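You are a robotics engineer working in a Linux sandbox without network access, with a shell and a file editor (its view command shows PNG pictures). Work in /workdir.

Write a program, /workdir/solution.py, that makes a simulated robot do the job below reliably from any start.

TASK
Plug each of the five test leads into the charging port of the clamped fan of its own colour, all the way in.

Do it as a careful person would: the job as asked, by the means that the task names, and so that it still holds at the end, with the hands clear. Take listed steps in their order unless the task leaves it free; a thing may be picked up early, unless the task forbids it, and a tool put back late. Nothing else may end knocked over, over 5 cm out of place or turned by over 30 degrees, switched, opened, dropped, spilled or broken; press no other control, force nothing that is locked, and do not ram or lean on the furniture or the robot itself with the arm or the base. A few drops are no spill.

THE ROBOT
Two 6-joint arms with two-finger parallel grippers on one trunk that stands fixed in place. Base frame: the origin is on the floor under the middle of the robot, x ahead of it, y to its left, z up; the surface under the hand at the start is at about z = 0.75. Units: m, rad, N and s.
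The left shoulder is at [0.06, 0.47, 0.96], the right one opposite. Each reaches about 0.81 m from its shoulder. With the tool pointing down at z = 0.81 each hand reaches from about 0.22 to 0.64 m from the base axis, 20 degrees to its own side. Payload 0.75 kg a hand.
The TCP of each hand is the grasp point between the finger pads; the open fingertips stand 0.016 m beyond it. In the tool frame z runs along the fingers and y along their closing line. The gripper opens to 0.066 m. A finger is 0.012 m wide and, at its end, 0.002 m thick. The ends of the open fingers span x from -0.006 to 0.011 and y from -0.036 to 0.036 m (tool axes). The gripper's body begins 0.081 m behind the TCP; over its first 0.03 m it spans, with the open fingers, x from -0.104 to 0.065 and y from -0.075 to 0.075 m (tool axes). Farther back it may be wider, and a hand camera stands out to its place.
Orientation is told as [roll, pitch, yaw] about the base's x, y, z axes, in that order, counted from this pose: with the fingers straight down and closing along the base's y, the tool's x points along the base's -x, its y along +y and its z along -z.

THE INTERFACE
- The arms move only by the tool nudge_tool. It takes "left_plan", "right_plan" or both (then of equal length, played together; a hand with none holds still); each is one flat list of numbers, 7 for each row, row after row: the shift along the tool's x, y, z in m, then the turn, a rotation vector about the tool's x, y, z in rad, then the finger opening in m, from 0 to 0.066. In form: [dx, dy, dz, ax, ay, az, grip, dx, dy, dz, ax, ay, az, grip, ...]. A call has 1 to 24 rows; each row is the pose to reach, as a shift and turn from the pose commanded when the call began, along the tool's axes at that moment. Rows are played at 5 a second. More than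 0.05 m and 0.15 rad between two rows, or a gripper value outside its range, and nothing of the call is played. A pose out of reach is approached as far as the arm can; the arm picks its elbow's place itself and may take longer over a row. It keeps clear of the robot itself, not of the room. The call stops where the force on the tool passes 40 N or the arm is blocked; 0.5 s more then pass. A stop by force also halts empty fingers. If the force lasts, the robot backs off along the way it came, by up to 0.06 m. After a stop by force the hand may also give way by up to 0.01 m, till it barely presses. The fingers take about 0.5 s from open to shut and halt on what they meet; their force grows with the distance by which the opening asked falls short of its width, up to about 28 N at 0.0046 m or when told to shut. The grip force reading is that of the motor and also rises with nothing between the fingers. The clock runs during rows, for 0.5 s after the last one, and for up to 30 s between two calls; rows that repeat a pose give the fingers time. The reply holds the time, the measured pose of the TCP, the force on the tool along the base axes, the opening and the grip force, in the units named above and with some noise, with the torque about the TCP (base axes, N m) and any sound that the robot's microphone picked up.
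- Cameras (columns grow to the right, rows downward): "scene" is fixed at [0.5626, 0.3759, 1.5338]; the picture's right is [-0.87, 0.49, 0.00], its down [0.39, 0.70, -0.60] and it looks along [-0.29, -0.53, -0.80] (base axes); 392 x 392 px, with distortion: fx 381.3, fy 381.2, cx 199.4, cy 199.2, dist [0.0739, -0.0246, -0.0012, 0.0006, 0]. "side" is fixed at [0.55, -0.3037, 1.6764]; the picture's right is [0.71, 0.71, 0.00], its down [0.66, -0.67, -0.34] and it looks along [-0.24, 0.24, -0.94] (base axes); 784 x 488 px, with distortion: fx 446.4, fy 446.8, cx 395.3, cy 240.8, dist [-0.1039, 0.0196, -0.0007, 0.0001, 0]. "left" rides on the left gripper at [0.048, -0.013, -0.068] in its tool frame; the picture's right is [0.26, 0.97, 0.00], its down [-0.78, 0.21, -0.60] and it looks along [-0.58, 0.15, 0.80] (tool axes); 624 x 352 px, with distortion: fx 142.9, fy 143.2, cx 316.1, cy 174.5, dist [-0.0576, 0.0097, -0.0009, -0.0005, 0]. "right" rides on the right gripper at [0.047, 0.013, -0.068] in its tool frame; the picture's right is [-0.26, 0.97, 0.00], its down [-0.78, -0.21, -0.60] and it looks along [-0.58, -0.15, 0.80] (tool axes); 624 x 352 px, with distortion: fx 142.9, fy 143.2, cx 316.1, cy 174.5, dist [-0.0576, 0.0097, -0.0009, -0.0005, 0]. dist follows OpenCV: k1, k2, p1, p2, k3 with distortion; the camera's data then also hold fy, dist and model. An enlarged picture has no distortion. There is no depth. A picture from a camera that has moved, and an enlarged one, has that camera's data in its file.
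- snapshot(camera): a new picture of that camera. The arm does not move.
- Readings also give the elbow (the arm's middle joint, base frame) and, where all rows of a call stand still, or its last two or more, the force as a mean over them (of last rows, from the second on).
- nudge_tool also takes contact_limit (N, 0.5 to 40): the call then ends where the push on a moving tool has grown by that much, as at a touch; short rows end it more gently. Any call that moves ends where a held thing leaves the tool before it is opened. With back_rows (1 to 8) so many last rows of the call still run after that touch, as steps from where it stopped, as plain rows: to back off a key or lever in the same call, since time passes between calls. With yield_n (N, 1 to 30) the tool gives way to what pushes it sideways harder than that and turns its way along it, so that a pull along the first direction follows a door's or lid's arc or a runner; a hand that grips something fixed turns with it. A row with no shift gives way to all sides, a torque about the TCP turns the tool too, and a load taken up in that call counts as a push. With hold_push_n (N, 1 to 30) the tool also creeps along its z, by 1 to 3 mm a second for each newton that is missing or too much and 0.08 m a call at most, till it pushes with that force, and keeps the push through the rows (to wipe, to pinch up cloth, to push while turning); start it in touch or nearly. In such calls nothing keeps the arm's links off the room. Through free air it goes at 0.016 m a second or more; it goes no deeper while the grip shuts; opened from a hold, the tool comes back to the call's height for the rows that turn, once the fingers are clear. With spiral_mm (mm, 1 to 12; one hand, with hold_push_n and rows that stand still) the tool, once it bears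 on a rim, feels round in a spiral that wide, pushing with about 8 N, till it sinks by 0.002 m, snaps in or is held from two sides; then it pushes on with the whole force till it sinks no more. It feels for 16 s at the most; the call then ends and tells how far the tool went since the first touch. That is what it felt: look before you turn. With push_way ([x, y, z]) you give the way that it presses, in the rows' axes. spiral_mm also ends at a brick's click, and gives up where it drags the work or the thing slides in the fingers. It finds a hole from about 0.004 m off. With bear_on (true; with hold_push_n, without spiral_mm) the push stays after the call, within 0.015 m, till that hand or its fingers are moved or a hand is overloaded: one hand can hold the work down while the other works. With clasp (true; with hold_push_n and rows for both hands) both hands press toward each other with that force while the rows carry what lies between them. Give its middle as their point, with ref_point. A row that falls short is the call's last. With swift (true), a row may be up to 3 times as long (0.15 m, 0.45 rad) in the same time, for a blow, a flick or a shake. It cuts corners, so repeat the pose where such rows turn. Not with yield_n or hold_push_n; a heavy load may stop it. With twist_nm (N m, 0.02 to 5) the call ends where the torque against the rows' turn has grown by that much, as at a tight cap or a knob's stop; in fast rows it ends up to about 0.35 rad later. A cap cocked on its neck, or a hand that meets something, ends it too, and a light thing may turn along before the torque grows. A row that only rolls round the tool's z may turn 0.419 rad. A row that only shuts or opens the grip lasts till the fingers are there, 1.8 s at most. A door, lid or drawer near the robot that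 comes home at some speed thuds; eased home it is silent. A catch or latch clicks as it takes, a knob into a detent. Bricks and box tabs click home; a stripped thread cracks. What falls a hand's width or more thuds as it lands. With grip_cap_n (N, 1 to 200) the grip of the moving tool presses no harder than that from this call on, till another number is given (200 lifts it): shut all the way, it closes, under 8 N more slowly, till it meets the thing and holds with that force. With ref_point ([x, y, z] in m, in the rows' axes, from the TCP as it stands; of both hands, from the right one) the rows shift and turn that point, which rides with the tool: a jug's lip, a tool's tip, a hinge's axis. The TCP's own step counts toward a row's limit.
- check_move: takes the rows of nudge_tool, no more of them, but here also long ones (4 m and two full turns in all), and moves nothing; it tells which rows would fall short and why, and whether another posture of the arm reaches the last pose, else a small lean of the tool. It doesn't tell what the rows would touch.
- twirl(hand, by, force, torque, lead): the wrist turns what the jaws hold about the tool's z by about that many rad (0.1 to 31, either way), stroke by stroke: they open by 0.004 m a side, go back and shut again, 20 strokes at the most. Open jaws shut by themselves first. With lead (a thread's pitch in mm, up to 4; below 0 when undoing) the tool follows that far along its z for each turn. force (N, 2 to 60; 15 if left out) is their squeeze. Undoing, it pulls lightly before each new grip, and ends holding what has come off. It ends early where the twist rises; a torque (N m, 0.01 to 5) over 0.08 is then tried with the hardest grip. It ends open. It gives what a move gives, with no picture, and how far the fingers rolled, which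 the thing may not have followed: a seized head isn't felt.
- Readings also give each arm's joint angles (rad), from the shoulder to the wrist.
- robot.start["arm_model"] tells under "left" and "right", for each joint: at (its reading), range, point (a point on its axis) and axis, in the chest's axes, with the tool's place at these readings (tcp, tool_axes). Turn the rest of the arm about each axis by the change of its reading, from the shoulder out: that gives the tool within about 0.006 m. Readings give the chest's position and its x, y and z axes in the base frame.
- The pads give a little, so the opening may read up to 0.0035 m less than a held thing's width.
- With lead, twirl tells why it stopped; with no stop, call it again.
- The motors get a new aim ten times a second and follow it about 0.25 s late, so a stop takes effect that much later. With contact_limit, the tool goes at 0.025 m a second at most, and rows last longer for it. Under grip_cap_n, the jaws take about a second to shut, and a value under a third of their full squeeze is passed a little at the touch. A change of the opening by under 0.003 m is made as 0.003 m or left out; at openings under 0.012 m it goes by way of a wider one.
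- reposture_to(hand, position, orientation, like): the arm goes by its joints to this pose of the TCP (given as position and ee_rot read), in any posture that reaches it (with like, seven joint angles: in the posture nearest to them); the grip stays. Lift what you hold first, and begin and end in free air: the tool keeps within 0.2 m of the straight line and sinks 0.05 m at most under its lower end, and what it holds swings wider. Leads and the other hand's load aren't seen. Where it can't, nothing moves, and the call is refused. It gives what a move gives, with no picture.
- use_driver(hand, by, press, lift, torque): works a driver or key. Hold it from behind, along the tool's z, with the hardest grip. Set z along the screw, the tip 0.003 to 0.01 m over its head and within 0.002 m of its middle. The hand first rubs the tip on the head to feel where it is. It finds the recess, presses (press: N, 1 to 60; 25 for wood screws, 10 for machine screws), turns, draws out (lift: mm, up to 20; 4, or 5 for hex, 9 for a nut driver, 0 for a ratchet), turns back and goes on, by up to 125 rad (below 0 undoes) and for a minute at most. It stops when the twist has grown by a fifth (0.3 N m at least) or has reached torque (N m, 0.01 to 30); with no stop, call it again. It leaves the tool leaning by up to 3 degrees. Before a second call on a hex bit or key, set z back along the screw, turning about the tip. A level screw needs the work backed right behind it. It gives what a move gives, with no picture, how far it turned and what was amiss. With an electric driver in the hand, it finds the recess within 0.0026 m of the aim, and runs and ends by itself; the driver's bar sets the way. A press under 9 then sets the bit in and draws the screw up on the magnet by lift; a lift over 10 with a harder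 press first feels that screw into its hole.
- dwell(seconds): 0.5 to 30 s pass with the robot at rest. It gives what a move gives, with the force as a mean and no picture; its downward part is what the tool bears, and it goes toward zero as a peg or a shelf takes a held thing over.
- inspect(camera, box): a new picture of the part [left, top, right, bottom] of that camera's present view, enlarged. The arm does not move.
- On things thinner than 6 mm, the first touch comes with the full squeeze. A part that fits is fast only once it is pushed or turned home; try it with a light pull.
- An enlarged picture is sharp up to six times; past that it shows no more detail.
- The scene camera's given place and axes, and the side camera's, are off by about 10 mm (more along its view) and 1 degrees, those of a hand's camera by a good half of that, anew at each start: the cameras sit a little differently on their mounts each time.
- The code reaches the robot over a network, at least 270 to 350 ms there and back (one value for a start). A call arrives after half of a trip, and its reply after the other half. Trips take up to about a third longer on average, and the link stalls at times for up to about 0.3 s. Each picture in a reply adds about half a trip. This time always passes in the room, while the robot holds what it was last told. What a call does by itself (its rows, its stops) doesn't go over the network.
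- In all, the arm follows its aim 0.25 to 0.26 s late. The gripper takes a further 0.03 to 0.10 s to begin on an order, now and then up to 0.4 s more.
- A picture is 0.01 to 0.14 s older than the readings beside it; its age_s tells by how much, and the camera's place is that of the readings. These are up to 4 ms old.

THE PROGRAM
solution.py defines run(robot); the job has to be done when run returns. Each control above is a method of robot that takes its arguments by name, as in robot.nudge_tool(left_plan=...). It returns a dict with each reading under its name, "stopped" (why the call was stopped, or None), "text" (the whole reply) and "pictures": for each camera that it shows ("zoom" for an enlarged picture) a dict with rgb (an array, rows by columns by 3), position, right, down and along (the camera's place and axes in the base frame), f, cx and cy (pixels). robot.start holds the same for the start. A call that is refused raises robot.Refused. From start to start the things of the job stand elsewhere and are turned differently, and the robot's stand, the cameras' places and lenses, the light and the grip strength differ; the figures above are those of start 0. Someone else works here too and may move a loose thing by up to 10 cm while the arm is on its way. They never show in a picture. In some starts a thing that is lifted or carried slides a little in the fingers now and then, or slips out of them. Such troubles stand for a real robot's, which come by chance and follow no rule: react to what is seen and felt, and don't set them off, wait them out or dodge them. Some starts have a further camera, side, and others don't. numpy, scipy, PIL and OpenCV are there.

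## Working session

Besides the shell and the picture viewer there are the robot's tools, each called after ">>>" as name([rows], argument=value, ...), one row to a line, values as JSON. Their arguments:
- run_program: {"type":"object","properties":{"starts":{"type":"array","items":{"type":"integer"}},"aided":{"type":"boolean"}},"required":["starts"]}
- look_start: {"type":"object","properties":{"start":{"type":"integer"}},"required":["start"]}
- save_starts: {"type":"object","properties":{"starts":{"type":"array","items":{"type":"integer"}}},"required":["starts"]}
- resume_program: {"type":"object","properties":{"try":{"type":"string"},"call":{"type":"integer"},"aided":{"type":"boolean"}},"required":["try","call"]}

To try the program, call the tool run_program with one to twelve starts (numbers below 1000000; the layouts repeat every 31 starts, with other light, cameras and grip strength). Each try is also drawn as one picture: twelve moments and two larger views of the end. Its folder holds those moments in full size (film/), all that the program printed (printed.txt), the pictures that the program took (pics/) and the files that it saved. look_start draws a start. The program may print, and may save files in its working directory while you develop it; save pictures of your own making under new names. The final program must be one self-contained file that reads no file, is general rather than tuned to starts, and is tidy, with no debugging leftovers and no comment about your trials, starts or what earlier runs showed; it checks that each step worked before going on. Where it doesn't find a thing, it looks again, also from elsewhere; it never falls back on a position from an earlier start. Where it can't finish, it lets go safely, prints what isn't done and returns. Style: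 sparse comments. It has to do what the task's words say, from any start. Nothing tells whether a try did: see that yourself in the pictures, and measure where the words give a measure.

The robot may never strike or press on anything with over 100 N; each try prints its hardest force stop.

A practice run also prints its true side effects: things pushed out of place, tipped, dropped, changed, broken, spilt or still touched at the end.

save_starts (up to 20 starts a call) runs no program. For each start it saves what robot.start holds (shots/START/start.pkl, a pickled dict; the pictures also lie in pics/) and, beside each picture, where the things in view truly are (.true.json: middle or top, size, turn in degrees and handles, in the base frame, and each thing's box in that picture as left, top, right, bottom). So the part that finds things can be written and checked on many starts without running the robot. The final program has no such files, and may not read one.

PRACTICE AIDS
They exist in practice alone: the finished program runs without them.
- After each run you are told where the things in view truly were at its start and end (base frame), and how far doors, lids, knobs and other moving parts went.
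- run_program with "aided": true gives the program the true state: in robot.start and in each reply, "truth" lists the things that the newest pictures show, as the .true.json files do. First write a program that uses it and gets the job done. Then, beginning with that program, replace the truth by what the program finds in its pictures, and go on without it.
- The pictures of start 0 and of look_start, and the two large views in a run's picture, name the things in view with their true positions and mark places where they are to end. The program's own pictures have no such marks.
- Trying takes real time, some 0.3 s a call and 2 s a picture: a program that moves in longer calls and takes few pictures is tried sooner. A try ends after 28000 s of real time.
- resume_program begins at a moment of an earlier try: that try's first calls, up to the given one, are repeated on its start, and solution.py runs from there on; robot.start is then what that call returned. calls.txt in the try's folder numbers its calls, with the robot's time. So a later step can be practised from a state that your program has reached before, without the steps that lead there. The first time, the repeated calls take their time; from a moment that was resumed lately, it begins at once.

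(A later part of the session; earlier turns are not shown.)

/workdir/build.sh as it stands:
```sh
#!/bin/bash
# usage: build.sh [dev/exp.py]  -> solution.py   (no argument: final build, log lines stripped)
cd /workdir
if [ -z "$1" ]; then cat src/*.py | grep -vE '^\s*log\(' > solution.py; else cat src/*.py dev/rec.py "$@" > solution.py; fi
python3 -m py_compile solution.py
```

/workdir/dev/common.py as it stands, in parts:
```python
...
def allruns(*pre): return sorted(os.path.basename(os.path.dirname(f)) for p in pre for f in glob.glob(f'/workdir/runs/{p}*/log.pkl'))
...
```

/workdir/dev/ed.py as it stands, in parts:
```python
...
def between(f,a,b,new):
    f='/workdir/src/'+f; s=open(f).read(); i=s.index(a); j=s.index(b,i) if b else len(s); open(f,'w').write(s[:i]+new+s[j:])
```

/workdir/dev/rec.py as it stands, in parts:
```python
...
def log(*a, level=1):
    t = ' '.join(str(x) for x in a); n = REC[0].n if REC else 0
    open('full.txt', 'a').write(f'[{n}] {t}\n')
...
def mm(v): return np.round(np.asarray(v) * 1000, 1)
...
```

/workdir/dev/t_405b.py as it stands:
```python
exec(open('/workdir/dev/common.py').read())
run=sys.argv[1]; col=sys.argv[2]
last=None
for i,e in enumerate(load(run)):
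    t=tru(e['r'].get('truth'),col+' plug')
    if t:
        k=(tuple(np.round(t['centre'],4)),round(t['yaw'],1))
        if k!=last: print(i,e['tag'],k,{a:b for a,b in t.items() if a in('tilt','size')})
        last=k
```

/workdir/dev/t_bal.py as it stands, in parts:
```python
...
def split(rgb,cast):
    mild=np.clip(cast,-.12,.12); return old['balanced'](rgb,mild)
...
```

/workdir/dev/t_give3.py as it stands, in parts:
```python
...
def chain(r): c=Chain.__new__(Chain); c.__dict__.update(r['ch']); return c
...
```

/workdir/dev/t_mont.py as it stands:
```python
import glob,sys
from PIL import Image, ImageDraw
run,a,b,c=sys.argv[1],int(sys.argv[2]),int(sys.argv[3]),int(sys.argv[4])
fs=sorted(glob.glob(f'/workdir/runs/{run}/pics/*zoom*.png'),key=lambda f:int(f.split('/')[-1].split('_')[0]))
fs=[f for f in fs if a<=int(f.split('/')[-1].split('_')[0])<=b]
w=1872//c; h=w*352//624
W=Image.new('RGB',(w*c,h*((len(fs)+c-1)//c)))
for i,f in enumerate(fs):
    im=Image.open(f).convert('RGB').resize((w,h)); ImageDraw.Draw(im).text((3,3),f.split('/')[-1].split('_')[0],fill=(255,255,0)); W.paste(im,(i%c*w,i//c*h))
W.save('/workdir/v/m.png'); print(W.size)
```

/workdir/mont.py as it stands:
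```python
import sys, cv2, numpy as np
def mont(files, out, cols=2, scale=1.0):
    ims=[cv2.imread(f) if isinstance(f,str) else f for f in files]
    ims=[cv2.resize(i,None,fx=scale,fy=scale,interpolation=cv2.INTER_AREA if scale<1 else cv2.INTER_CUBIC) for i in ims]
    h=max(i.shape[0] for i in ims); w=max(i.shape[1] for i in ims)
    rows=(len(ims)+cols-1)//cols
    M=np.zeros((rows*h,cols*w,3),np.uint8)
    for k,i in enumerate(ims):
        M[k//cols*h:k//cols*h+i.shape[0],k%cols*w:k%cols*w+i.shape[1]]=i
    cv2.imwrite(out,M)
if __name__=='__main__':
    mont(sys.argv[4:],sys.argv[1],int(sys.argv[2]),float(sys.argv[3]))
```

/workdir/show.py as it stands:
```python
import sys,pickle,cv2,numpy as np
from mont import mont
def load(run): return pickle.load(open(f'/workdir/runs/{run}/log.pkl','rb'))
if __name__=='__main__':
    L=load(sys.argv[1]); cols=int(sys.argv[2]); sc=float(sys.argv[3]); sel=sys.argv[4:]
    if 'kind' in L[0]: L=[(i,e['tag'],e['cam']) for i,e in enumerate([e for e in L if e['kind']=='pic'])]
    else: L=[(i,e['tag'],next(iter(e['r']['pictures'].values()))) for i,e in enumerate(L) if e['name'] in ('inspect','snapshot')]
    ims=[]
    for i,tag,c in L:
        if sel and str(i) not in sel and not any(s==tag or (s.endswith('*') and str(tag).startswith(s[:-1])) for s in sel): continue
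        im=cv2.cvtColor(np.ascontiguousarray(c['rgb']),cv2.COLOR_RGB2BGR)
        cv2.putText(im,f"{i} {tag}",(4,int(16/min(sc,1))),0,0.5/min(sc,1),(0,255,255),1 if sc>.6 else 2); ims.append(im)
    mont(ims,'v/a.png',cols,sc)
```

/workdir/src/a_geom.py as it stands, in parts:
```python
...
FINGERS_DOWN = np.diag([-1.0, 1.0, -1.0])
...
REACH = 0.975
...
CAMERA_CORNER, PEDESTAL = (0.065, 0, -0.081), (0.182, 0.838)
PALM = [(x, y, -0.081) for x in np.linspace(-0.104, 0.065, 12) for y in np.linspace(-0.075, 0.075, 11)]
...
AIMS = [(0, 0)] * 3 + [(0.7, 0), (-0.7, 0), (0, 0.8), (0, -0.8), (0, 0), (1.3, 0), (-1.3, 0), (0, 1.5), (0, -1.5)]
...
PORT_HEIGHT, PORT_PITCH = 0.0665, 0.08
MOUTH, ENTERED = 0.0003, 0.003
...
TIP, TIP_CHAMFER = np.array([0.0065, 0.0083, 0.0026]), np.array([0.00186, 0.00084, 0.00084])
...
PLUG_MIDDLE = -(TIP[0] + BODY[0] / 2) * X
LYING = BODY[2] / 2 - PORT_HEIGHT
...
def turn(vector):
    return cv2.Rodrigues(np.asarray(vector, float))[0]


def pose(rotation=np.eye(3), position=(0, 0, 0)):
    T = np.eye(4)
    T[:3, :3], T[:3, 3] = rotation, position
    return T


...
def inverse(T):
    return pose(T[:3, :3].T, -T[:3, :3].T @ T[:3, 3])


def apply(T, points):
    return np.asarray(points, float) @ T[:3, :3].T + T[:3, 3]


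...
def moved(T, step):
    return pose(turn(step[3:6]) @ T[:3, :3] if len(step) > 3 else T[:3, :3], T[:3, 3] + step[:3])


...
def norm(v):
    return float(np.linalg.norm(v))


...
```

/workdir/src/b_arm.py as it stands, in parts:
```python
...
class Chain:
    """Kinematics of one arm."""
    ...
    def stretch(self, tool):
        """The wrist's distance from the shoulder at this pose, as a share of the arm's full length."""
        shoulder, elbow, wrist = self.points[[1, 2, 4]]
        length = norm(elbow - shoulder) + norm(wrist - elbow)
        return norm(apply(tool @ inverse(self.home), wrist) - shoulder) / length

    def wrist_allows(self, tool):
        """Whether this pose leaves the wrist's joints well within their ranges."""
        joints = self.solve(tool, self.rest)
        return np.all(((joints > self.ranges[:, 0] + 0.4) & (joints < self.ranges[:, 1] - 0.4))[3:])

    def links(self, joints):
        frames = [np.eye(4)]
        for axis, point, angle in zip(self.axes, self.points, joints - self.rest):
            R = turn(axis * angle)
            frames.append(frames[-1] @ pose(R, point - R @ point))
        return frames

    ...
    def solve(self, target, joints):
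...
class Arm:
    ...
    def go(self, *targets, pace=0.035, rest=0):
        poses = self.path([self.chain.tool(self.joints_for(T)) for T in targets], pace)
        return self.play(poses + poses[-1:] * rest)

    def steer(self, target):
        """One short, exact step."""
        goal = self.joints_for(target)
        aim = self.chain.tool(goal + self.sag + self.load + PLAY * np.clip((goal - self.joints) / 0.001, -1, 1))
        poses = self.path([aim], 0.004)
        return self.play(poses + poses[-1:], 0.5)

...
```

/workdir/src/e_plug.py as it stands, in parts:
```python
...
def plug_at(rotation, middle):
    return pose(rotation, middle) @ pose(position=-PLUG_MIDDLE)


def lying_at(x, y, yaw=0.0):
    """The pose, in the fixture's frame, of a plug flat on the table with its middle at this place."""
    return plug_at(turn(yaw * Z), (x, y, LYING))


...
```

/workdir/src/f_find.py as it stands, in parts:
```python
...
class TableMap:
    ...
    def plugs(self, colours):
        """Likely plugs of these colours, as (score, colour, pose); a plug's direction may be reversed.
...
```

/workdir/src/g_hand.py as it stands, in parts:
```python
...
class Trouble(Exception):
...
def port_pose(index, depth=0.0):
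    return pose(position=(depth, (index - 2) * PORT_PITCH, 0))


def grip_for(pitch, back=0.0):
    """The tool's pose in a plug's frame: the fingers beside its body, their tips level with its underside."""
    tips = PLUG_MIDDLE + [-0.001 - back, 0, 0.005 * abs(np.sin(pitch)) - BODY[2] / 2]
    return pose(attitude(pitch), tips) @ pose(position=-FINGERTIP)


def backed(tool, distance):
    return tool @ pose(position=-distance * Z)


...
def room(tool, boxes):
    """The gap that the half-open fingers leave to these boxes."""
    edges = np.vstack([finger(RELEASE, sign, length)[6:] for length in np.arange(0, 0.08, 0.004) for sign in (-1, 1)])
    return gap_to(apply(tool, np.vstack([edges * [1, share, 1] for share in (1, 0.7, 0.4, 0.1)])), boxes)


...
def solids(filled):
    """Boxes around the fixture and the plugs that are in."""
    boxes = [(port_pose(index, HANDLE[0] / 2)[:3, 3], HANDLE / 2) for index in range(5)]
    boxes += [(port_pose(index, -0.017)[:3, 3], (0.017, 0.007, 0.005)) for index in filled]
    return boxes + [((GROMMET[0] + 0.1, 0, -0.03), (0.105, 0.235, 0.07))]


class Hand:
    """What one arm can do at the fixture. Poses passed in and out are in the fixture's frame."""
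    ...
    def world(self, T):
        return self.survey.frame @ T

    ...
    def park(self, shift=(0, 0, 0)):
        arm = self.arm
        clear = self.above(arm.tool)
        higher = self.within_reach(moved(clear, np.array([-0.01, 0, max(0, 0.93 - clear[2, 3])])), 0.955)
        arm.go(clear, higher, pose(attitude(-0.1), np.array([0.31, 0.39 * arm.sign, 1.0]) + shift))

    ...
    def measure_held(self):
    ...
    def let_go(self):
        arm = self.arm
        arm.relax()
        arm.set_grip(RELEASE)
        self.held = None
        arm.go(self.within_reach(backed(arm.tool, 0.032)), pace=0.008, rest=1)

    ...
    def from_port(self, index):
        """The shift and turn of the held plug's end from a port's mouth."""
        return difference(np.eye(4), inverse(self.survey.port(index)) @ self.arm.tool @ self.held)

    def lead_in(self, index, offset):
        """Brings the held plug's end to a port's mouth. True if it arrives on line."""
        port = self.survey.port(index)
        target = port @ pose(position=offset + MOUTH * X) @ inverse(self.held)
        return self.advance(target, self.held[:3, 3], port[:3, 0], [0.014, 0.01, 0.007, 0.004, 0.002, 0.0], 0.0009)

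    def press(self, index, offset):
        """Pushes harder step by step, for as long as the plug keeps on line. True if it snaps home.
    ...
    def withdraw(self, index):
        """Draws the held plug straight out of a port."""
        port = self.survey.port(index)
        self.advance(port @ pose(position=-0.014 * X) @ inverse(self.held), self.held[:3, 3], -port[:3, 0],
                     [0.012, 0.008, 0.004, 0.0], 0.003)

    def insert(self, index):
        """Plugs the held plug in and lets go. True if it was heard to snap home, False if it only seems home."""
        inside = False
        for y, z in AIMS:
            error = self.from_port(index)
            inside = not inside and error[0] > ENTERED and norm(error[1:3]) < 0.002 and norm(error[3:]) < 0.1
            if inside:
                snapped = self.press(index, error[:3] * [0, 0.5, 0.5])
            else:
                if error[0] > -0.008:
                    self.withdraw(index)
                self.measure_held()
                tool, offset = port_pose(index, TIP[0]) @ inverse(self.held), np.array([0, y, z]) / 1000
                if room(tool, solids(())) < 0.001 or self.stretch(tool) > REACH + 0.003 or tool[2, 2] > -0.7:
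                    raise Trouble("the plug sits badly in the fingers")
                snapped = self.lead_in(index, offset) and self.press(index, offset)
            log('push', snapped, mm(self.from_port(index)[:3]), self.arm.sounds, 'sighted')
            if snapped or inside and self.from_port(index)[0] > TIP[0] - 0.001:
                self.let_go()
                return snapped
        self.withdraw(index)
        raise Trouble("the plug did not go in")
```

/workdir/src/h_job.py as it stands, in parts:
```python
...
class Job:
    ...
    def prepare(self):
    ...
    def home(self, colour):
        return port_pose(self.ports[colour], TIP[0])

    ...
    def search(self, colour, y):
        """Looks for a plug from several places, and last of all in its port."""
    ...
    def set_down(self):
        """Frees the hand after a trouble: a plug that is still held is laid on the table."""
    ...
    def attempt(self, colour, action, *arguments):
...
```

```bash
cd /workdir && cat > dev/t_reach.py <<'EOF'
exec(open('/workdir/dev/common.py').read())
L=load('057_start563'); d=L[0]['r']
ch=Chain(d,'right'); print(ch.ranges.T, ch.rest)
for i in (299,302,309,336,339,342,343,344,345,349,356,398,405,463,464,465,466):
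    r=L[i]['r']
    if 'right_joint angles' in r: print(i,L[i]['tag'],r['right_joint angles'],r['right_ee_rot'])
print([l for l in L[344]['r']['text'].split('\n') if 'joints allow' in l or 'reach' in l])
for side,F in (('right',(0.4595,0.05)),('left',(0.5095,-0.05)),('right',(0.5095,-0.05)),('right',(0.5095,0)),('right',(0.4095,0.05))):
  ch=Chain(d,side); print(side,F)
  for idx in range(5):
    out=[]
    for pitch in (-.35,-.45,-.55,-.65,-.75,-.85):
        T=pose(position=(*F,0.8165))@port_pose(idx,TIP[0])@grip_for(pitch); s=ch.stretch(T)
        out.append('%.3f(%.2f)'%(s,ch.solve(T,ch.rest)[4] if s<1 else 9))
    print(' ',idx,*out)
for pitch in (-.55,-.65,-.75,-.85):
    for back in (0,.003,.006):
        T=lying_at(-.056,-.22)@grip_for(pitch,back); print(pitch,back,'palm above table',mm(apply(T,PALM)[:,2].min()+PORT_HEIGHT),'palm at port',mm(apply(port_pose(2,TIP[0])@grip_for(pitch,back),CAMERA_CORNER)),'room',mm(room(port_pose(2,TIP[0])@grip_for(pitch,back),solids([0,1,3,4]))))
EOF
python3 dev/t_reach.py; awk -F'[][]' '$2>=205 && $2<=229' runs/057_start594/full.txt | cut -c1-150; python3 dev/t_405b.py 057_start594 black | tail -12
```

```text
[[-3.0543 -1.8151  0.0349 -3.0543 -1.8326 -3.0543]
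 [ 3.0543  1.2217  3.1067  3.0543  2.1991  3.0543]] [1.0564 0.2852 1.1214 0.001  1.7554 1.0489]
309 set_grip [0.89, 0.504, 0.0, 2.149, -1.836, 0.374, 2.604] [0.211, -0.653, -0.044]
343 travel [0.785, -0.059, 0.0, 2.478, -0.784, 0.103, 1.531] [0.438, -0.503, -0.103]
344 travel [0.78, 0.145, 0.0, 2.395, -2.251, 0.086, 2.99] [0.44, -0.51, -0.098]
345 travel [0.78, 0.18, 0.0, 2.377, -2.34, 0.094, 3.075] [0.431, -0.51, -0.089]
349 grasp [0.782, 0.265, 0.0, 2.313, -2.335, 0.112, 3.072] [0.417, -0.51, -0.091]
356 steer [0.784, 0.358, 0.0, 2.241, -2.302, 0.133, 3.039] [0.396, -0.515, -0.086]
405 set_grip [0.838, 0.478, 0.0, 2.128, -1.623, 0.239, 2.311] [0.205, -0.56, 0.023]
464 travel [0.805, -0.106, 0.0, 2.585, -2.351, 0.147, 3.051] [0.496, -0.62, -0.094]
465 travel [0.801, -0.108, 0.0, 2.587, -2.372, 0.147, 3.065] [0.492, -0.621, -0.089]
466 travel [0.801, -0.106, 0.0, 2.588, -2.347, 0.145, 3.053] [0.494, -0.614, -0.101]
['right hand out of reach, approached as far as the arm can: row 4 (row 4: joint 6 at its end (1 is at the shoulder); short by 0.019 m and 0.017 rad)', "right joints allow a turn about the tool's z of: [0.175, -6.283]"]
right (0.4595, 0.05)
  0 0.795(0.83) 0.773(0.75) 0.752(0.70) 0.733(0.68) 0.716(0.68) 0.702(0.72)
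  1 0.898(1.03) 0.878(0.95) 0.860(0.89) 0.843(0.85) 0.829(0.84) 0.817(0.84)
  2 1.008(9.00) 0.990(1.30) 0.974(1.18) 0.959(1.10) 0.947(1.05) 0.936(1.03)
  3 1.123(9.00) 1.107(9.00) 1.092(9.00) 1.079(9.00) 1.068(9.00) 1.058(9.00)
  4 1.241(9.00) 1.226(9.00) 1.213(9.00) 1.201(9.00) 1.191(9.00) 1.183(9.00)
left (0.5095, -0.05)
  0 1.277(9.00) 1.261(9.00) 1.246(9.00) 1.233(9.00) 1.221(9.00) 1.211(9.00)
  1 1.163(9.00) 1.145(9.00) 1.129(9.00) 1.114(9.00) 1.101(9.00) 1.090(9.00)
  2 1.053(9.00) 1.033(9.00) 1.015(9.00) 0.999(1.25) 0.984(1.11) 0.972(1.05)
  3 0.948(1.13) 0.927(1.02) 0.906(0.93) 0.888(0.87) 0.871(0.83) 0.857(0.82)
  4 0.852(0.90) 0.827(0.80) 0.804(0.72) 0.784(0.67) 0.765(0.66) 0.749(0.67)
right (0.5095, -0.05)
  0 0.746(0.70) 0.718(0.59) 0.691(0.52) 0.667(0.48) 0.645(0.48) 0.626(0.54)
  1 0.829(0.85) 0.804(0.75) 0.780(0.68) 0.759(0.63) 0.740(0.62) 0.723(0.64)
  2 0.923(1.06) 0.901(0.96) 0.880(0.87) 0.861(0.81) 0.844(0.78) 0.830(0.78)
  3 1.026(9.00) 1.006(9.00) 0.987(1.20) 0.971(1.08) 0.956(1.01) 0.943(0.97)
  4 1.135(9.00) 1.117(9.00) 1.100(9.00) 1.085(9.00) 1.072(9.00) 1.060(9.00)
right (0.5095, 0)
  0 0.796(0.79) 0.770(0.69) 0.745(0.61) 0.723(0.57) 0.703(0.57) 0.685(0.60)
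  1 0.887(0.97) 0.863(0.87) 0.842(0.79) 0.822(0.74) 0.804(0.72) 0.789(0.72)
  2 0.987(1.29) 0.966(1.14) 0.946(1.04) 0.929(0.96) 0.913(0.91) 0.900(0.89)
  3 1.094(9.00) 1.075(9.00) 1.057(9.00) 1.042(9.00) 1.028(9.00) 1.016(9.00)
  4 1.206(9.00) 1.189(9.00) 1.173(9.00) 1.159(9.00) 1.146(9.00) 1.135(9.00)
right (0.4095, 0.05)
  0 0.744(0.79) 0.723(0.73) 0.705(0.70) 0.688(0.70) 0.673(0.72) 0.662(0.77)
  1 0.853(0.97) 0.835(0.91) 0.819(0.87) 0.805(0.86) 0.792(0.86) 0.782(0.89)
  2 0.968(1.26) 0.952(1.18) 0.938(1.11) 0.926(1.07) 0.915(1.05) 0.906(1.05)
  3 1.087(9.00) 1.073(9.00) 1.060(9.00) 1.049(9.00) 1.040(9.00) 1.032(9.00)
  4 1.208(9.00) 1.196(9.00) 1.185(9.00) 1.175(9.00) 1.166(9.00) 1.159(9.00)
-0.55 0 palm above table 52.6 palm at port [-117.     0.    48.4] room 8.7
-0.55 0.003 palm above table 52.6 palm at port [-120.     0.    48.4] room 11.7
-0.55 0.006 palm above table 52.6 palm at port [-123.     0.    48.4] room 14.7
-0.65 0 palm above table 42.4 palm at port [-121.5    0.    38.2] room 9.0
-0.65 0.003 palm above table 42.4 palm at port [-124.5    0.    38.2] room 12.0
-0.65 0.006 palm above table 42.4 palm at port [-127.5    0.    38.2] room 15.0
-0.75 0 palm above table 31.8 palm at port [-124.8    0.    27.5] room 9.3
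-0.75 0.003 palm above table 31.8 palm at port [-127.8    0.    27.5] room 12.3
-0.75 0.006 palm above table 31.8 palm at port [-130.8    0.    27.5] room 15.3
-0.85 0 palm above table 20.8 palm at port [-127.1    0.    16.6] room 9.7
-0.85 0.003 palm above table 20.8 palm at port [-130.1    0.    16.6] room 12.7
-0.85 0.006 palm above table 20.8 palm at port [-133.1    0.    16.6] room 15.7
[205] held 0.85 [  0.6  -0.2   1.    0.2 -34.8 -19.6] 0.0112
[207] held 0.83 [ 0.1  0.2 -0.1  4.1 -0.9  6.7] 0.0112
[208]   0.0 [-12.8  -1.4  -0.1] [-1. -5. -2.  7. -5. -8.]
[209]   0.0 [-9.9 -0.3 -0.2] [-2. -6. -2.  8. -6. -7.]
[210]   0.0 [-6.2 -0.9  0.2] [-2. -6. -0.  7. -6. -5.]
[211]   0.0 [-3.1 -0.2  0.1] [-1. -7.  1.  6. -6. -7.]
[212]   0.0 [-1.1  0.1 -0. ] [-1. -7.  2.  5. -6. -8.]
[213]   0.0 [-0.3 -0.  -0.2] [-0. -7.  1.  3. -6. -2.]
[214]   2.5 [-0.   0.1 -0.3] [-7. -8. -2. -6. -9.  2.] 
[215]   5.0 [ 0.8 -0.4 -0.4] [-15. -10.  -2. -14. -12.   2.] 
[216]   7.5 [ 1.3 -0.1 -0.4] [-25. -10.  -6. -20. -11.   2.] 
[217]  10.0 [ 2.6  0.6 -0.8] [-35. -12. -11. -24. -11.   5.] 
[218]  10.0 [ 2.9  0.7 -0.7] [-34. -12. -12. -22. -11.   4.] 
[219]  12.5 [ 3.1  0.8 -0.8] [-46. -14. -15. -26. -16.   2.] 
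[220]  15.0 [ 3.7  0.7 -0.9] [-56. -16. -17. -33. -18.   4.] 
[221]  17.5 [ 4.2  0.7 -0.9] [-65. -18. -18. -41. -20.   3.] 
[222]  20.0 [ 4.4  0.5 -0.5] [-75. -19. -21. -48. -22.   4.] 
[223]    ! steer heard: snap
[223]  22.5 [7.7 0.8 1.3] [-83. -20. -23. -52. -24.   6.] heard: snap
[224] push True [8.4 0.7 2.4] heard: snap sighted
[229] seated black 0.85 0.16 [  1.1   0.5  -0.9 -21.6  60.8   2.3]
[229] plan pink yellow
[229] TAKE pink left pitch 0.35 to [  6.5 160.    0. ]
213 steer ((np.float64(0.432), np.float64(0.129), np.float64(0.817)), -90.0) {'size': [0.012, 0.008, 0.038], 'tilt': 90}
214 steer ((np.float64(0.433), np.float64(0.13), np.float64(0.817)), -90.0) {'size': [0.012, 0.008, 0.038], 'tilt': 89}
215 steer ((np.float64(0.433), np.float64(0.129), np.float64(0.817)), -89.0) {'size': [0.012, 0.008, 0.038], 'tilt': 89}
216 steer ((np.float64(0.434), np.float64(0.129), np.float64(0.817)), -89.0) {'size': [0.012, 0.008, 0.038], 'tilt': 90}
217 steer ((np.float64(0.435), np.float64(0.13), np.float64(0.817)), -90.0) {'size': [0.012, 0.008, 0.038], 'tilt': 90}
218 steer ((np.float64(0.435), np.float64(0.13), np.float64(0.817)), -89.0) {'size': [0.012, 0.008, 0.038], 'tilt': 90}
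219 steer ((np.float64(0.436), np.float64(0.13), np.float64(0.817)), -89.0) {'size': [0.012, 0.008, 0.038], 'tilt': 89}
220 steer ((np.float64(0.437), np.float64(0.13), np.float64(0.817)), -89.0) {'size': [0.012, 0.008, 0.038], 'tilt': 89}
223 steer ((np.float64(0.44), np.float64(0.13), np.float64(0.818)), -90.0) {'size': [0.012, 0.008, 0.038], 'tilt': 84}
224 relax ((np.float64(0.441), np.float64(0.13), np.float64(0.818)), -89.0) {'size': [0.012, 0.008, 0.038], 'tilt': 83}
245 carry ((np.float64(0.44), np.float64(0.13), np.float64(0.818)), -90.0) {'size': [0.012, 0.008, 0.038], 'tilt': 86}
252 steer ((np.float64(0.44), np.float64(0.13), np.float64(0.818)), -89.0) {'size': [0.012, 0.008, 0.038], 'tilt': 86}
```

```bash
cd /workdir && python3 dev/t_405b.py 057_start563 yellow | awk '$1>=270 && $1<=340' | sed 's/np.float64//g' | cut -c1-140; ls runs/057_start563/pics | grep zoom.png | tr '\n' ' '; python3 dev/t_mont.py 057_start563 300 385 4
```

```text
279 set_grip (((0.401), (-0.174), (0.755)), -113.0) {'size': [0.012, 0.008, 0.038], 'tilt': 92}
280 carry (((0.399), (-0.174), (0.768)), -113.0) {'size': [0.012, 0.008, 0.038], 'tilt': 91}
282 carry (((0.386), (-0.028), (0.835)), -90.0) {'size': [0.012, 0.008, 0.038], 'tilt': 96}
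283 carry (((0.417), (0.05), (0.814)), -90.0) {'size': [0.012, 0.008, 0.038], 'tilt': 96}
285 carry (((0.381), (-0.163), (0.832)), -90.0) {'size': [0.012, 0.008, 0.038], 'tilt': 92}
286 carry (((0.393), (-0.164), (0.787)), -90.0) {'size': [0.012, 0.008, 0.038], 'tilt': 92}
287 carry (((0.394), (-0.164), (0.769)), -90.0) {'size': [0.012, 0.008, 0.038], 'tilt': 92}
288 steer (((0.395), (-0.167), (0.763)), -91.0) {'size': [0.012, 0.008, 0.038], 'tilt': 93}
289 steer (((0.396), (-0.164), (0.76)), -90.0) {'size': [0.012, 0.008, 0.038], 'tilt': 93}
290 steer (((0.395), (-0.166), (0.757)), -90.0) {'size': [0.012, 0.008, 0.038], 'tilt': 93}
291 relax (((0.395), (-0.166), (0.756)), -90.0) {'size': [0.012, 0.008, 0.038], 'tilt': 93}
292 set_grip (((0.394), (-0.165), (0.757)), -85.0) {'size': [0.012, 0.008, 0.038], 'tilt': 90}
309 set_grip (((0.395), (-0.166), (0.757)), -85.0) {'size': [0.012, 0.008, 0.038], 'tilt': 90}
310 set_grip (((0.395), (-0.167), (0.757)), -86.0) {'size': [0.012, 0.008, 0.038], 'tilt': 90}
314 steer (((0.395), (-0.165), (0.757)), -84.0) {'size': [0.012, 0.008, 0.038], 'tilt': 90}
316 set_grip (((0.396), (-0.162), (0.757)), -84.0) {'size': [0.012, 0.008, 0.038], 'tilt': 92}
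317 carry (((0.394), (-0.163), (0.771)), -85.0) {'size': [0.012, 0.008, 0.038], 'tilt': 91}
319 carry (((0.386), (0.007), (0.836)), -91.0) {'size': [0.012, 0.008, 0.038], 'tilt': 90}
320 carry (((0.415), (0.052), (0.815)), -90.0) {'size': [0.012, 0.008, 0.038], 'tilt': 90}
322 carry (((0.381), (-0.163), (0.831)), -90.0) {'size': [0.012, 0.008, 0.038], 'tilt': 88}
323 carry (((0.394), (-0.164), (0.786)), -90.0) {'size': [0.012, 0.008, 0.038], 'tilt': 89}
324 carry (((0.394), (-0.164), (0.769)), -90.0) {'size': [0.012, 0.008, 0.038], 'tilt': 89}
325 steer (((0.394), (-0.167), (0.761)), -91.0) {'size': [0.012, 0.008, 0.038], 'tilt': 89}
326 steer (((0.394), (-0.167), (0.757)), -91.0) {'size': [0.012, 0.008, 0.038], 'tilt': 89}
327 steer (((0.395), (-0.167), (0.756)), -91.0) {'size': [0.012, 0.008, 0.038], 'tilt': 89}
328 relax (((0.394), (-0.167), (0.756)), -91.0) {'size': [0.012, 0.008, 0.038], 'tilt': 89}
329 set_grip (((0.393), (-0.166), (0.757)), -83.0) {'size': [0.012, 0.008, 0.038], 'tilt': 89}
006_zoom.png 009_zoom.png 015_zoom.png 018_zoom.png 020_zoom.png 021_zoom.png 025_zoom.png 028_zoom.png 032_zoom.png 036_zoom.png 039_zoom.png 044_zoom.png 047_zoom.png 053_zoom.png 056_zoom.png 058_zoom.png 059_zoom.png 063_zoom.png 066_zoom.png 070_zoom.png 074_zoom.png 076_zoom.png 080_zoom.png 091_zoom.png 104_zoom.png 107_zoom.png 111_zoom.png 121_zoom.png 124_zoom.png 150_zoom.png 153_zoom.png 157_zoom.png 167_zoom.png 169_zoom.png 195_zoom.png 200_zoom.png 211_zoom.png 222_zoom.png 225_zoom.png 229_zoom.png 238_zoom.png 241_zoom.png 264_zoom.png 268_zoom.png 271_zoom.png 282_zoom.png 284_zoom.png 306_zoom.png 311_zoom.png 314_zoom.png 324_zoom.png 327_zoom.png 340_zoom.png 343_zoom.png 346_zoom.png 363_zoom.png 367_zoom.png 379_zoom.png 383_zoom.png 386_zoom.png 389_zoom.png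 395_zoom.png 411_zoom.png 414_zoom.png 417_zoom.png 421_zoom.png 427_zoom.png 441_zoom.png 445_zoom.png 448_zoom.png 463_zoom.png 467_zoom.png 479_zoom.png 482_zoom.png 486_zoom.png 506_zoom.png 509_zoom.png 513_zoom.png 516_zoom.png 526_zoom.png 558_zoom.png 561_zoom.png 564_zoom.png 567_zoom.png 577_zoom.png 604_zoom.png 608_zoom.png 611_zoom.png 614_zoom.png 624_zoom.png 654_zoom.png 657_zoom.png 661_zoom.png 664_zoom.png (1872, 792)
```

View /workdir/v/m.png

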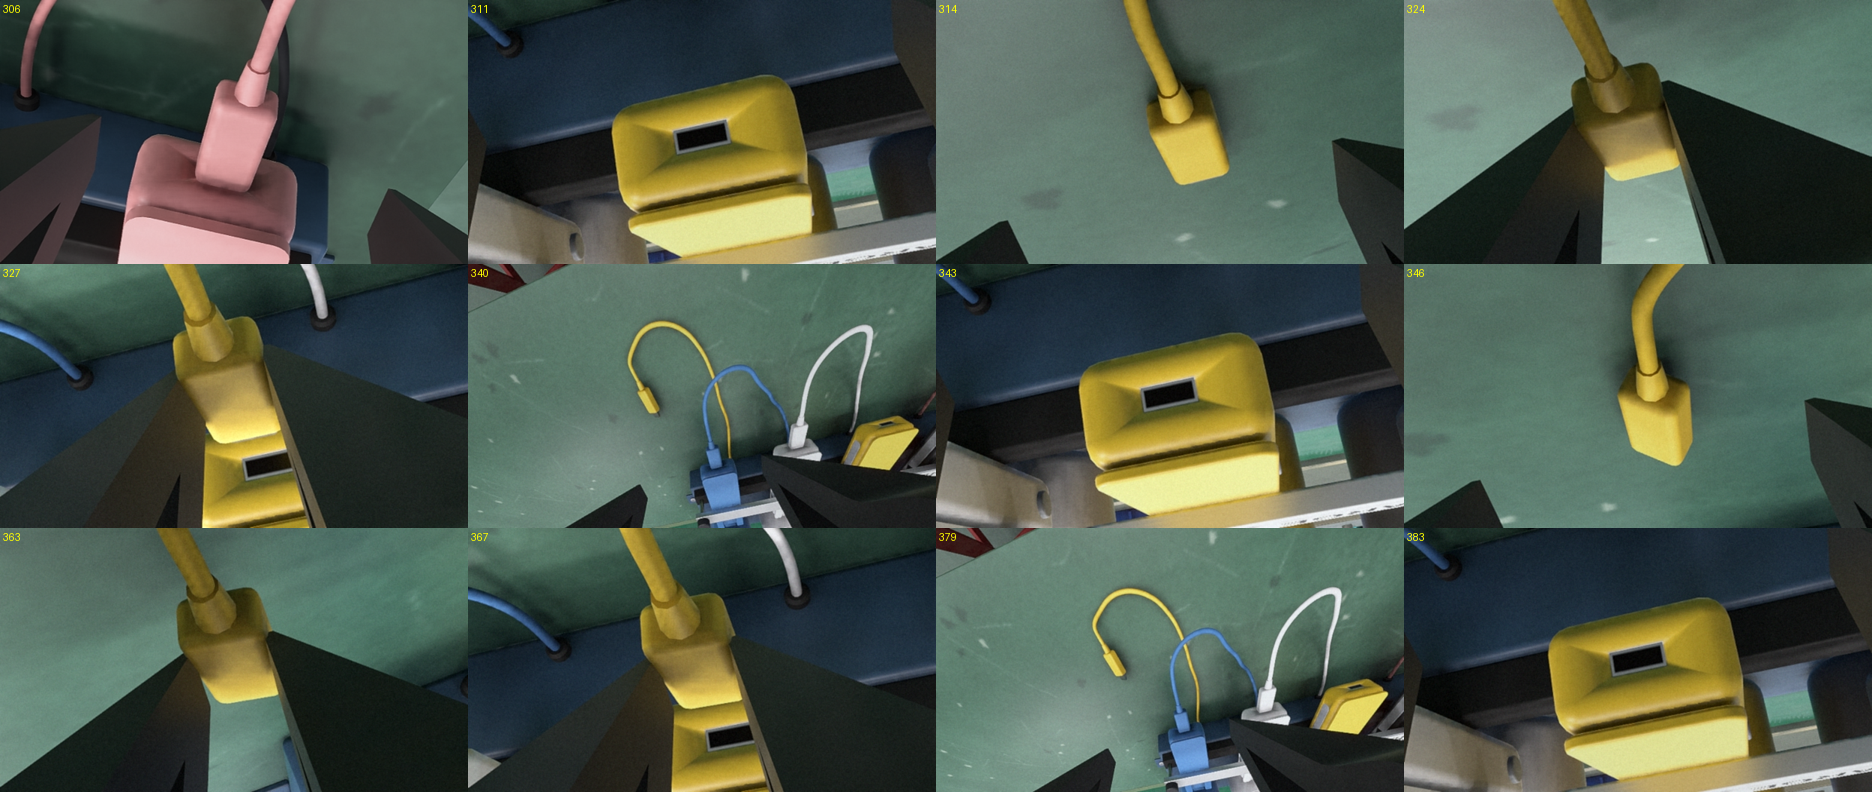

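```bash
cd /workdir && cat > dev/t_slip.py <<'EOF'
import re,glob,numpy as np,collections
np.set_printoptions(precision=1,suppress=True,linewidth=170)
R=collections.defaultdict(list); E=[]
for f in sorted(glob.glob('runs/04[79]*/full.txt')+glob.glob('runs/05*/full.txt')+glob.glob('runs/04[0-5]*/full.txt')):
    if '054_start405' in f: continue
    cur=None
    for l in open(f):
        m=re.search(r'TAKE (\w+) (\w+) pitch ([\d.]+) to \[\s*(\S+)',l)
        if m: cur=[m[1],m[2],m[3],m[4]=='6.5',[]]
        m=re.match(r'\[(\d+)\] held ([\d.]+) \[(.*)\]',l)
        if m and cur:
            cur[4].append([float(x) for x in re.findall(r'-?\d+\.\d*',m[3])])
            if len(cur[4])==2 and cur[3]: R[cur[0],cur[2]].append((np.sum(cur[4],0)[4],f.split('/')[1]))
        m=re.search(r'push True \[(.*)\]',l)
        if m: E.append([float(x) for x in re.findall(r'-?\d+\.\d*',m[1])])
for k in sorted(R):
    v=np.array([a for a,b in R[k]]); print(k,len(v),np.percentile(v,[0,10,50,90,100]))
print(sorted(R['yellow','0.65']))
E=np.array(E); n=np.linalg.norm(E[:,1:],axis=1); print(len(n),np.percentile(n,[50,90,95,98,99,100]),E[n>1.2])
EOF
python3 dev/t_slip.py; cat dev/replay.py dev/mkres.py | head -90
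```

```text
('black', '0.25') 3 [-57.9 -57.5 -55.9 -23.3 -15.1]
('black', '0.35') 55 [-156.6  -38.2  -17.3    0.4    6.6]
('black', '0.55') 1 [-5. -5. -5. -5. -5.]
('blue', '0.25') 2 [-19.4 -18.3 -13.7  -9.1  -8. ]
('blue', '0.35') 51 [-462.   -47.6   -4.9    4.3   11.8]
('blue', '0.45') 3 [-9.3 -8.9 -7.1 -0.8  0.8]
('blue', '0.55') 1 [-7. -7. -7. -7. -7.]
('blue', '0.65') 2 [-44.7 -40.5 -23.5  -6.5  -2.3]
('pink', '0.35') 36 [-64.8 -48.6  -4.5   9.4  15.8]
('pink', '0.45') 19 [-44.4 -33.5 -13.   -0.6   3.7]
('pink', '0.55') 4 [-23.7 -21.7 -12.4  -3.7  -1.9]
('pink', '0.65') 1 [-56.4 -56.4 -56.4 -56.4 -56.4]
('white', '0.35') 51 [-70.5 -41.8 -13.1   1.    9.3]
('white', '0.45') 5 [-4.1 -3.   1.9  6.8  7. ]
('white', '0.55') 3 [-11.  -10.7  -9.5   1.6   4.4]
('yellow', '0.15') 2 [-57.1 -56.3 -53.2 -50.2 -49.4]
('yellow', '0.25') 2 [-37.  -33.8 -20.8  -7.8  -4.6]
('yellow', '0.35') 22 [-124.   -68.6  -14.6   -0.5    6.8]
('yellow', '0.45') 13 [-80.3 -64.  -38.5 -10.9  -8.4]
('yellow', '0.55') 2 [-0.9 -0.1  3.2  6.5  7.3]
('yellow', '0.65') 22 [-143.   -93.2  -10.4    3.6   18.1]
[(np.float64(-143.0), '057_start563'), (np.float64(-128.3), '051_start129'), (np.float64(-96.9), '057_start501'), (np.float64(-59.6), '047_start129'), (np.float64(-44.7), '057_start594'), (np.float64(-27.9), '057_start563'), (np.float64(-27.599999999999998), '057_start548'), (np.float64(-19.3), '047_start36'), (np.float64(-13.2), '057_start540'), (np.float64(-12.7), '047_start160'), (np.float64(-12.4), '040_start98'), (np.float64(-8.4), '047_start75'), (np.float64(-4.3), '047_start98'), (np.float64(-3.6000000000000005), '040_start98'), (np.float64(-2.0), '057_start579'), (np.float64(-1.3), '047_start137'), (np.float64(0.7000000000000001), '057_start553'), (np.float64(1.6999999999999997), '047_start106'),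 (np.float64(3.2), '051_start98'), (np.float64(3.6), '040_start98'), (np.float64(5.2), '047_start168'), (np.float64(18.099999999999998), '057_start563')]
294 [0.4 0.9 1.  1.2 1.4 2.6] [[ 9.6  0.6  2.5]
 [ 6.6 -0.6  1.3]
 [ 8.3  0.8  1.3]
 [ 8.4 -0.5  1.3]
 [ 8.2  1.1  0.5]
 [ 8.1  0.9  0.8]
 [ 8.4  0.7  2.4]]
"""Replays a run's own solution.py against its logged replies; stores picture contexts in runs/RUN/ctx.pkl."""
import sys,pickle,os
def replay(run):
    d=f'/workdir/runs/{run}'; L=pickle.load(open(d+'/log.pkl','rb')); ns={}
    exec(compile(open(d+'/solution.py').read(),'sol','exec'),ns)
    class End(BaseException): pass
    class Fake:
        Refused=type('Refused',(Exception,),{}); start=L[0]['r']; n=0
        def __getattr__(s,name):
            def call(**kw):
                s.n+=1
                if s.n>=len(L): raise End
                assert L[s.n]['name']==name,(s.n,name); return L[s.n]['r']
            return call
    F=Fake(); C={}; ns['log']=lambda *a,**k:None
    look=ns['Arm'].look
    def hook(arm,*a,**k):
        v=look(arm,*a,**k); fr=sys._getframe(1); loc={}
        while fr and fr.f_code.co_filename=='sol':
            for key in ('self','plug','colour','index'):
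                if key in fr.f_locals: loc.setdefault(key,fr.f_locals[key])
            fr=fr.f_back
        h=loc.pop('self')
        if getattr(h,'survey',None): C[F.n]=dict(camera=h.local(arm.camera(v)),mount=arm.mount,width=v.width,frame=h.survey.frame,held=h.held,side=arm.side,**loc)
        return v
    ns['Arm'].look=hook
    try: ns['main'](F)
    except End: pass
    pickle.dump(C,open(d+'/ctx.pkl','wb'))
for r in sys.argv[1:]: replay(r)
"""usage: mkres RUN CALL side -> dev/emb.py with resume(R) giving an Arm as it was after that call"""
from dev.t_joint import *
run,n,side=sys.argv[1],int(sys.argv[2]),sys.argv[3]
c=[c for c in calls(run) if c['i']<=n and c['side']==side][-1]; S=load(run)[0]['r']
pic={k:(np.zeros((352,624,3),np.uint8) if k=='rgb' else v) for k,v in S['pictures'][side].items()}
import zlib,base64
st=dict({k:v for k,v in S.items() if k not in('pictures','truth')},pictures={side:pic})
blob=base64.b64encode(zlib.compress(pickle.dumps((st,c['aim'].tolist(),float(c['grip']))))).decode()
open('/workdir/dev/emb.py','w').write(f'''BLOB={blob!r}
def resume(R):
    st,aim,grip=pickle.loads(zlib.decompress(base64.b64decode(BLOB))); now=R.start; R.start=st
    arm=Arm(R,{side!r}); R.start=now; arm.take(now); arm.aim=np.array(aim); arm.grip=grip
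    return arm
''')
```

```bash
cd /workdir && cat > dev/t_wrist.py <<'EOF'
exec(open('/workdir/dev/common.py').read())
L=load('057_start563'); d=L[0]['r']; ch=Chain(d,'right')
F=L[321]['ctx']['frame']
for i in (284,321,416):
    c=L[i]['ctx']; T=c['frame']@port_pose(2,TIP[0])@inverse(c['held']); print(i,ch.stretch(T),Rotation.from_matrix(T[:3,:3]@FINGERS_DOWN).as_euler('xyz'))
for roll in (0,0.2,0.4,0.65,-0.4,-0.65):
    for pitch in (-.35,-.55,-.65,-.75):
        plug=plug_at(Rotation.from_euler('xyz',[roll,0,0.1]).as_matrix(),(-.056,-.215,LYING))
        T=F@plug@grip_for(pitch)
        print(roll,pitch,*[ch.solve(backed(T,b),ch.rest)[3:].round(2) for b in (0,0.055,0.13)],ch.wrist_allows(T))
# lowest wrist bend over ordinary runs
B=[]
for run in allruns('049','050','051','057'):
    if '563' in run: continue
    b=[(e['r'][s+'_joint angles'][5],e['tag'],s) for e in load(run) for s in ('left','right') if s+'_joint angles' in e['r']]
    B.append((min(b),min(x for x in b if x[1]=='steer'),run))
for b in sorted(B)[:12]: print(b)
EOF
python3 dev/t_wrist.py
```

```text
284 0.9583183189832135 [ 0.0104 -0.6206 -0.0031]
321 0.9716973720864975 [-0.039  -0.6254  0.0029]
416 0.9745580717336136 [-0.0247 -0.5686 -0.0011]
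0 -0.35 [-0.52  0.49  1.18] [-0.44  0.6   1.13] [-0.37  0.78  1.07] True
0 -0.55 [-1.13  0.44  1.83] [-0.97  0.51  1.7 ] [-0.77  0.67  1.55] True
0 -0.65 [-1.43  0.48  2.16] [-1.25  0.54  2.02] [-1.    0.67  1.84] True
0 -0.75 [-1.65  0.56  2.41] [-1.48  0.61  2.3 ] [-1.22  0.71  2.11] True
0.2 -0.35 [-0.28  0.24  0.97] [-0.21  0.34  0.91] [-0.16  0.53  0.85] True
0.2 -0.55 [-1.63  0.24  2.38] [-1.29  0.27  2.06] [-0.85  0.39  1.65] True
0.2 -0.65 [-1.96  0.35  2.74] [-1.71  0.36  2.53] [-1.27  0.43  2.14] False
0.2 -0.75 [-2.09  0.49  2.92] [-1.92  0.5   2.79] [-1.55  0.54  2.5 ] False
0.4 -0.35 [ 1.29  0.12 -0.6 ] [ 0.79  0.17 -0.12] [0.44 0.34 0.23] True
0.4 -0.55 [ 0.28 -0.23  0.49] [ 0.43 -0.18  0.35] [-1.48  0.09  2.28] True
0.4 -0.65 [-2.69  0.39  3.51] [-2.57  0.35  3.41] [-2.11  0.27  2.99] False
0.4 -0.75 [-2.59  0.54  3.47] [-2.49  0.53  3.41] [-2.18  0.47  3.16] False
0.65 -0.35 [ 2.1   0.42 -1.43] [ 1.91  0.42 -1.27] [ 1.49  0.46 -0.92] True
0.65 -0.55 [-0.32 -0.52  1.1 ] [-0.38 -0.5   1.14] [ 2.54  0.4  -1.82] True
0.65 -0.65 [-0.07 -0.62  0.92] [-0.08 -0.62  0.92] [-0.12 -0.53  0.95] True
0.65 -0.75 [-3.02  0.74  3.95] [-3.    0.76  3.95] [-2.93  0.71  3.92] False
-0.4 -0.35 [-0.64  0.98  1.22] [-0.59  1.1   1.18] [-0.53  1.29  1.14] True
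-0.4 -0.55 [-0.92  0.89  1.5 ] [-0.83  0.99  1.45] [-0.74  1.16  1.39] True
-0.4 -0.65 [-1.08  0.87  1.66] [-0.97  0.96  1.6 ] [-0.85  1.12  1.54] True
-0.4 -0.75 [-1.24  0.88  1.82] [-1.12  0.96  1.77] [-0.97  1.1   1.69] True
-0.65 -0.35 [-0.7   1.26  1.18] [-0.65  1.39  1.14] [-0.6   1.59  1.09] True
-0.65 -0.55 [-0.91  1.15  1.37] [-0.83  1.26  1.33] [-0.76  1.43  1.28] True
-0.65 -0.65 [-1.03  1.12  1.48] [-0.94  1.21  1.44] [-0.84  1.37  1.38] True
-0.65 -0.75 [-1.15  1.1   1.6 ] [-1.05  1.18  1.56] [-0.93  1.33  1.5 ] True
((0.202, 'relax', 'right'), (0.202, 'steer', 'right'), '049_start310')
((0.225, 'set_grip', 'right'), (0.225, 'steer', 'right'), '050_start326')
((0.232, 'set_grip', 'right'), (0.234, 'steer', 'right'), '050_start999983')
((0.255, 'set_grip', 'right'), (0.255, 'steer', 'right'), '050_start123456')
((0.258, 'set_grip', 'right'), (0.258, 'steer', 'right'), '049_start317')
((0.281, 'relax', 'right'), (0.281, 'steer', 'right'), '049_start311')
((0.291, 'steer', 'left'), (0.291, 'steer', 'left'), '049_start24')
((0.304, 'set_grip', 'right'), (0.307, 'steer', 'right'), '050_start324')
((0.311, 'steer', 'right'), (0.311, 'steer', 'right'), '050_start70012')
((0.312, 'steer', 'right'), (0.312, 'steer', 'right'), '051_start70012')
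((0.337, 'steer', 'right'), (0.337, 'steer', 'right'), '051_start5021')
((0.339, 'steer', 'right'), (0.339, 'steer', 'right'), '051_start325')
```

```bash
cd /workdir && python3 - <<'EOF'
from dev.ed import *
between('b_arm.py','    def wrist_allows(self, tool):','    def links(','''    def wrist_allows(self, tool):
        """Whether this pose leaves the wrist bent its usual way and its joints well within their ranges."""
        joints = self.solve(tool, self.rest)
        inside = (joints > self.ranges[:, 0] + 0.3) & (joints < self.ranges[:, 1] - 0.3)
        return joints[4] > 0.1 and inside[3:].all()

''')
sub('g_hand.py','''    def lead_in(self, index, offset):''','''    def line_up(self, index):
        """Makes sure that the held plug can go in; at the end of the arm's reach it may enter a little nose up."""
        for limit in np.linspace(REACH - 0.008, REACH + 0.002, 11):
            tool = port_pose(index, TIP[0]) @ inverse(self.held)
            if self.arm.chain.stretch(self.world(tool)) < limit:
                break
            self.held = self.held @ pose(turn(0.02 * Y))
        if room(tool, solids(())) < 0.001 or self.stretch(tool) > REACH + 0.003 or tool[2, 2] > -0.7:
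            raise Trouble("the plug sits badly in the fingers")

    def lead_in(self, index, offset):''')
between('g_hand.py','    def insert(self, index):',None,'''    def straighten(self, index, middle):
        """Levels a plug that is home, by bringing its middle (a point of the tool) onto the port's axis."""
        arm, port = self.arm, self.survey.port(index)
        aside = apply(inverse(port) @ arm.tool, middle) * [0, 1, 1]
        if norm(aside) > 0.0012:
            arm.steer(moved(arm.tool, -port[:3, :3] @ aside))
        log('straighten', mm(aside), mm(apply(inverse(port) @ arm.tool, middle)))

    def insert(self, index):
        """Plugs the held plug in and lets go. True if it was heard to snap home, False if it only seems home."""
        inside, middle = False, apply(self.held, PLUG_MIDDLE)
        for y, z in AIMS:
            error = self.from_port(index)
            inside = not inside and error[0] > ENTERED and norm(error[1:3]) < 0.002 and norm(error[3:]) < 0.1
            if inside:
                snapped = self.press(index, error[:3] * [0, 0.5, 0.5])
            else:
                if error[0] > -0.008:
                    self.withdraw(index)
                self.measure_held()
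                middle, offset = apply(self.held, PLUG_MIDDLE), np.array([0, y, z]) / 1000
                self.line_up(index)
                log('eased', round(norm(apply(self.held, PLUG_MIDDLE) - middle) / 0.0185, 2), round(self.stretch(port_pose(index, TIP[0]) @ inverse(self.held)), 3))
                snapped = self.lead_in(index, offset) and self.press(index, offset)
            log('push', snapped, mm(self.from_port(index)[:3]), self.arm.sounds, 'sighted')
            if snapped or inside and self.from_port(index)[0] > TIP[0] - 0.001:
                self.straighten(index, middle)
                self.let_go()
                return snapped
        self.withdraw(index)
        raise Trouble("the plug did not go in")
''')
EOF
cat > dev/e9.py <<'EOF'
# experiment: only the yellow plug, taken with too shallow a pitch so that it has to enter nose up
def main(R):
    job = Job(R); job.prepare()
    n = int(abs(R.start['left_position'][0]) * 1e4) % 3
    short = (0.12, 0.18, 0.24)[n]
    log('SHORT', short)
    best = Hand.best_grip
    def shallow(self, plugs, filled, steepest):
        cost, grip = best(self, plugs, filled, steepest)
        if grip is not None and len(plugs) == 2 and np.arcsin(grip[0, 2]) > 0.6: grip = grip_for(-0.65 + short)
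        return cost, grip
    Hand.best_grip = shallow
    preview = Hand.preview
    Hand.preview = lambda self, index, grip: preview(self, index, grip_for(-0.65))
    carry = Hand.carry
    def carry_eased(self, *plugs):
        if plugs[-1][2, 3] > -0.01: plugs = [plug @ pose(turn(-short * Y)) for plug in plugs]
        carry(self, *plugs)
    Hand.carry = carry_eased
    for _ in range(3):
        if 'yellow' not in job.seated and 'yellow' in job.lying and not job.failures['yellow']: job.attempt('yellow', job.plug_in)
    job.set_down(); job.active.park(); print(short, job.seated)
EOF
./build.sh dev/e9.py; cat brief.sh | head -30
```

```text
#!/bin/bash
# usage: brief.sh RUNPREFIX  -> compact digest of each start
for d in /workdir/runs/$1_start*; do echo "== $(basename $d)"; python3 - $d <<'P'
import sys,re
out=[]
for l in open(sys.argv[1]+'/full.txt'):
    n,t=l.rstrip().split('] ',1); n=n[1:]; w=t.split()
    nums=lambda s:[float(x) for x in re.findall(r'-?\d+\.?\d*',s)]
    if w[0] in('TAKE',): out.append(f"\n{n}:{w[1]} {w[2][0]}{w[4]} {'in' if abs(nums(t)[-1])<1 else 'mv'}")
    elif w[0]=='lying': out.append(f"L{w[1]}")
    elif w[0]=='pick': v=nums(t); out.append(f"P({v[0]:.0f},{v[1]:.0f},{v[2]:.0f} w{v[3]*1000:.1f})")
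    elif w[0]=='held': v=nums(t); out.append(f"H{w[1]}"+(f"[dx{v[1]:.0f} dz{v[3]:.0f} p{v[5]:.0f}]" if max(abs(v[1]),abs(v[3]))>2.5 or abs(v[5])>120 else ''))
    elif w[0]=='push': v=nums(t); out.append(('OK' if w[1]=='True' else 'FAIL')+f"({v[0]},{v[1]},{v[2]})"+('' if 'snap' in t or w[1]!='True' else 'nosnap')+('' if 'sighted' in t else 'u'))
    elif w[0]=='seated': v=nums(t); out.append(f"S{w[1][:2]}{w[2]}/{v[2]}")
    elif w[0]=='sight' and (w[1]!='True' or max(map(abs,nums(t)))>2.5): out.append(t.replace(' ',''))
    elif w[0]=='!' and 'snap' not in t: out.append(f"\n  {n} "+re.sub(r'stops so far: \d+, the hardest at \d+ N','',t).strip()[:110]+'\n')
    elif w[0] in('TROUBLE','FIXTURE','ERR'): out.append(f"\n  {n} "+t[:100])
    elif w[0] in('left','right'): out.append(f"{w[0]} {w[6]}/{w[7]}")
    elif w[0]=='fingers': out.append('F'+t[8:t.index(']')+1].replace('np.float64',''))
print(' '.join(out))
P
done
```

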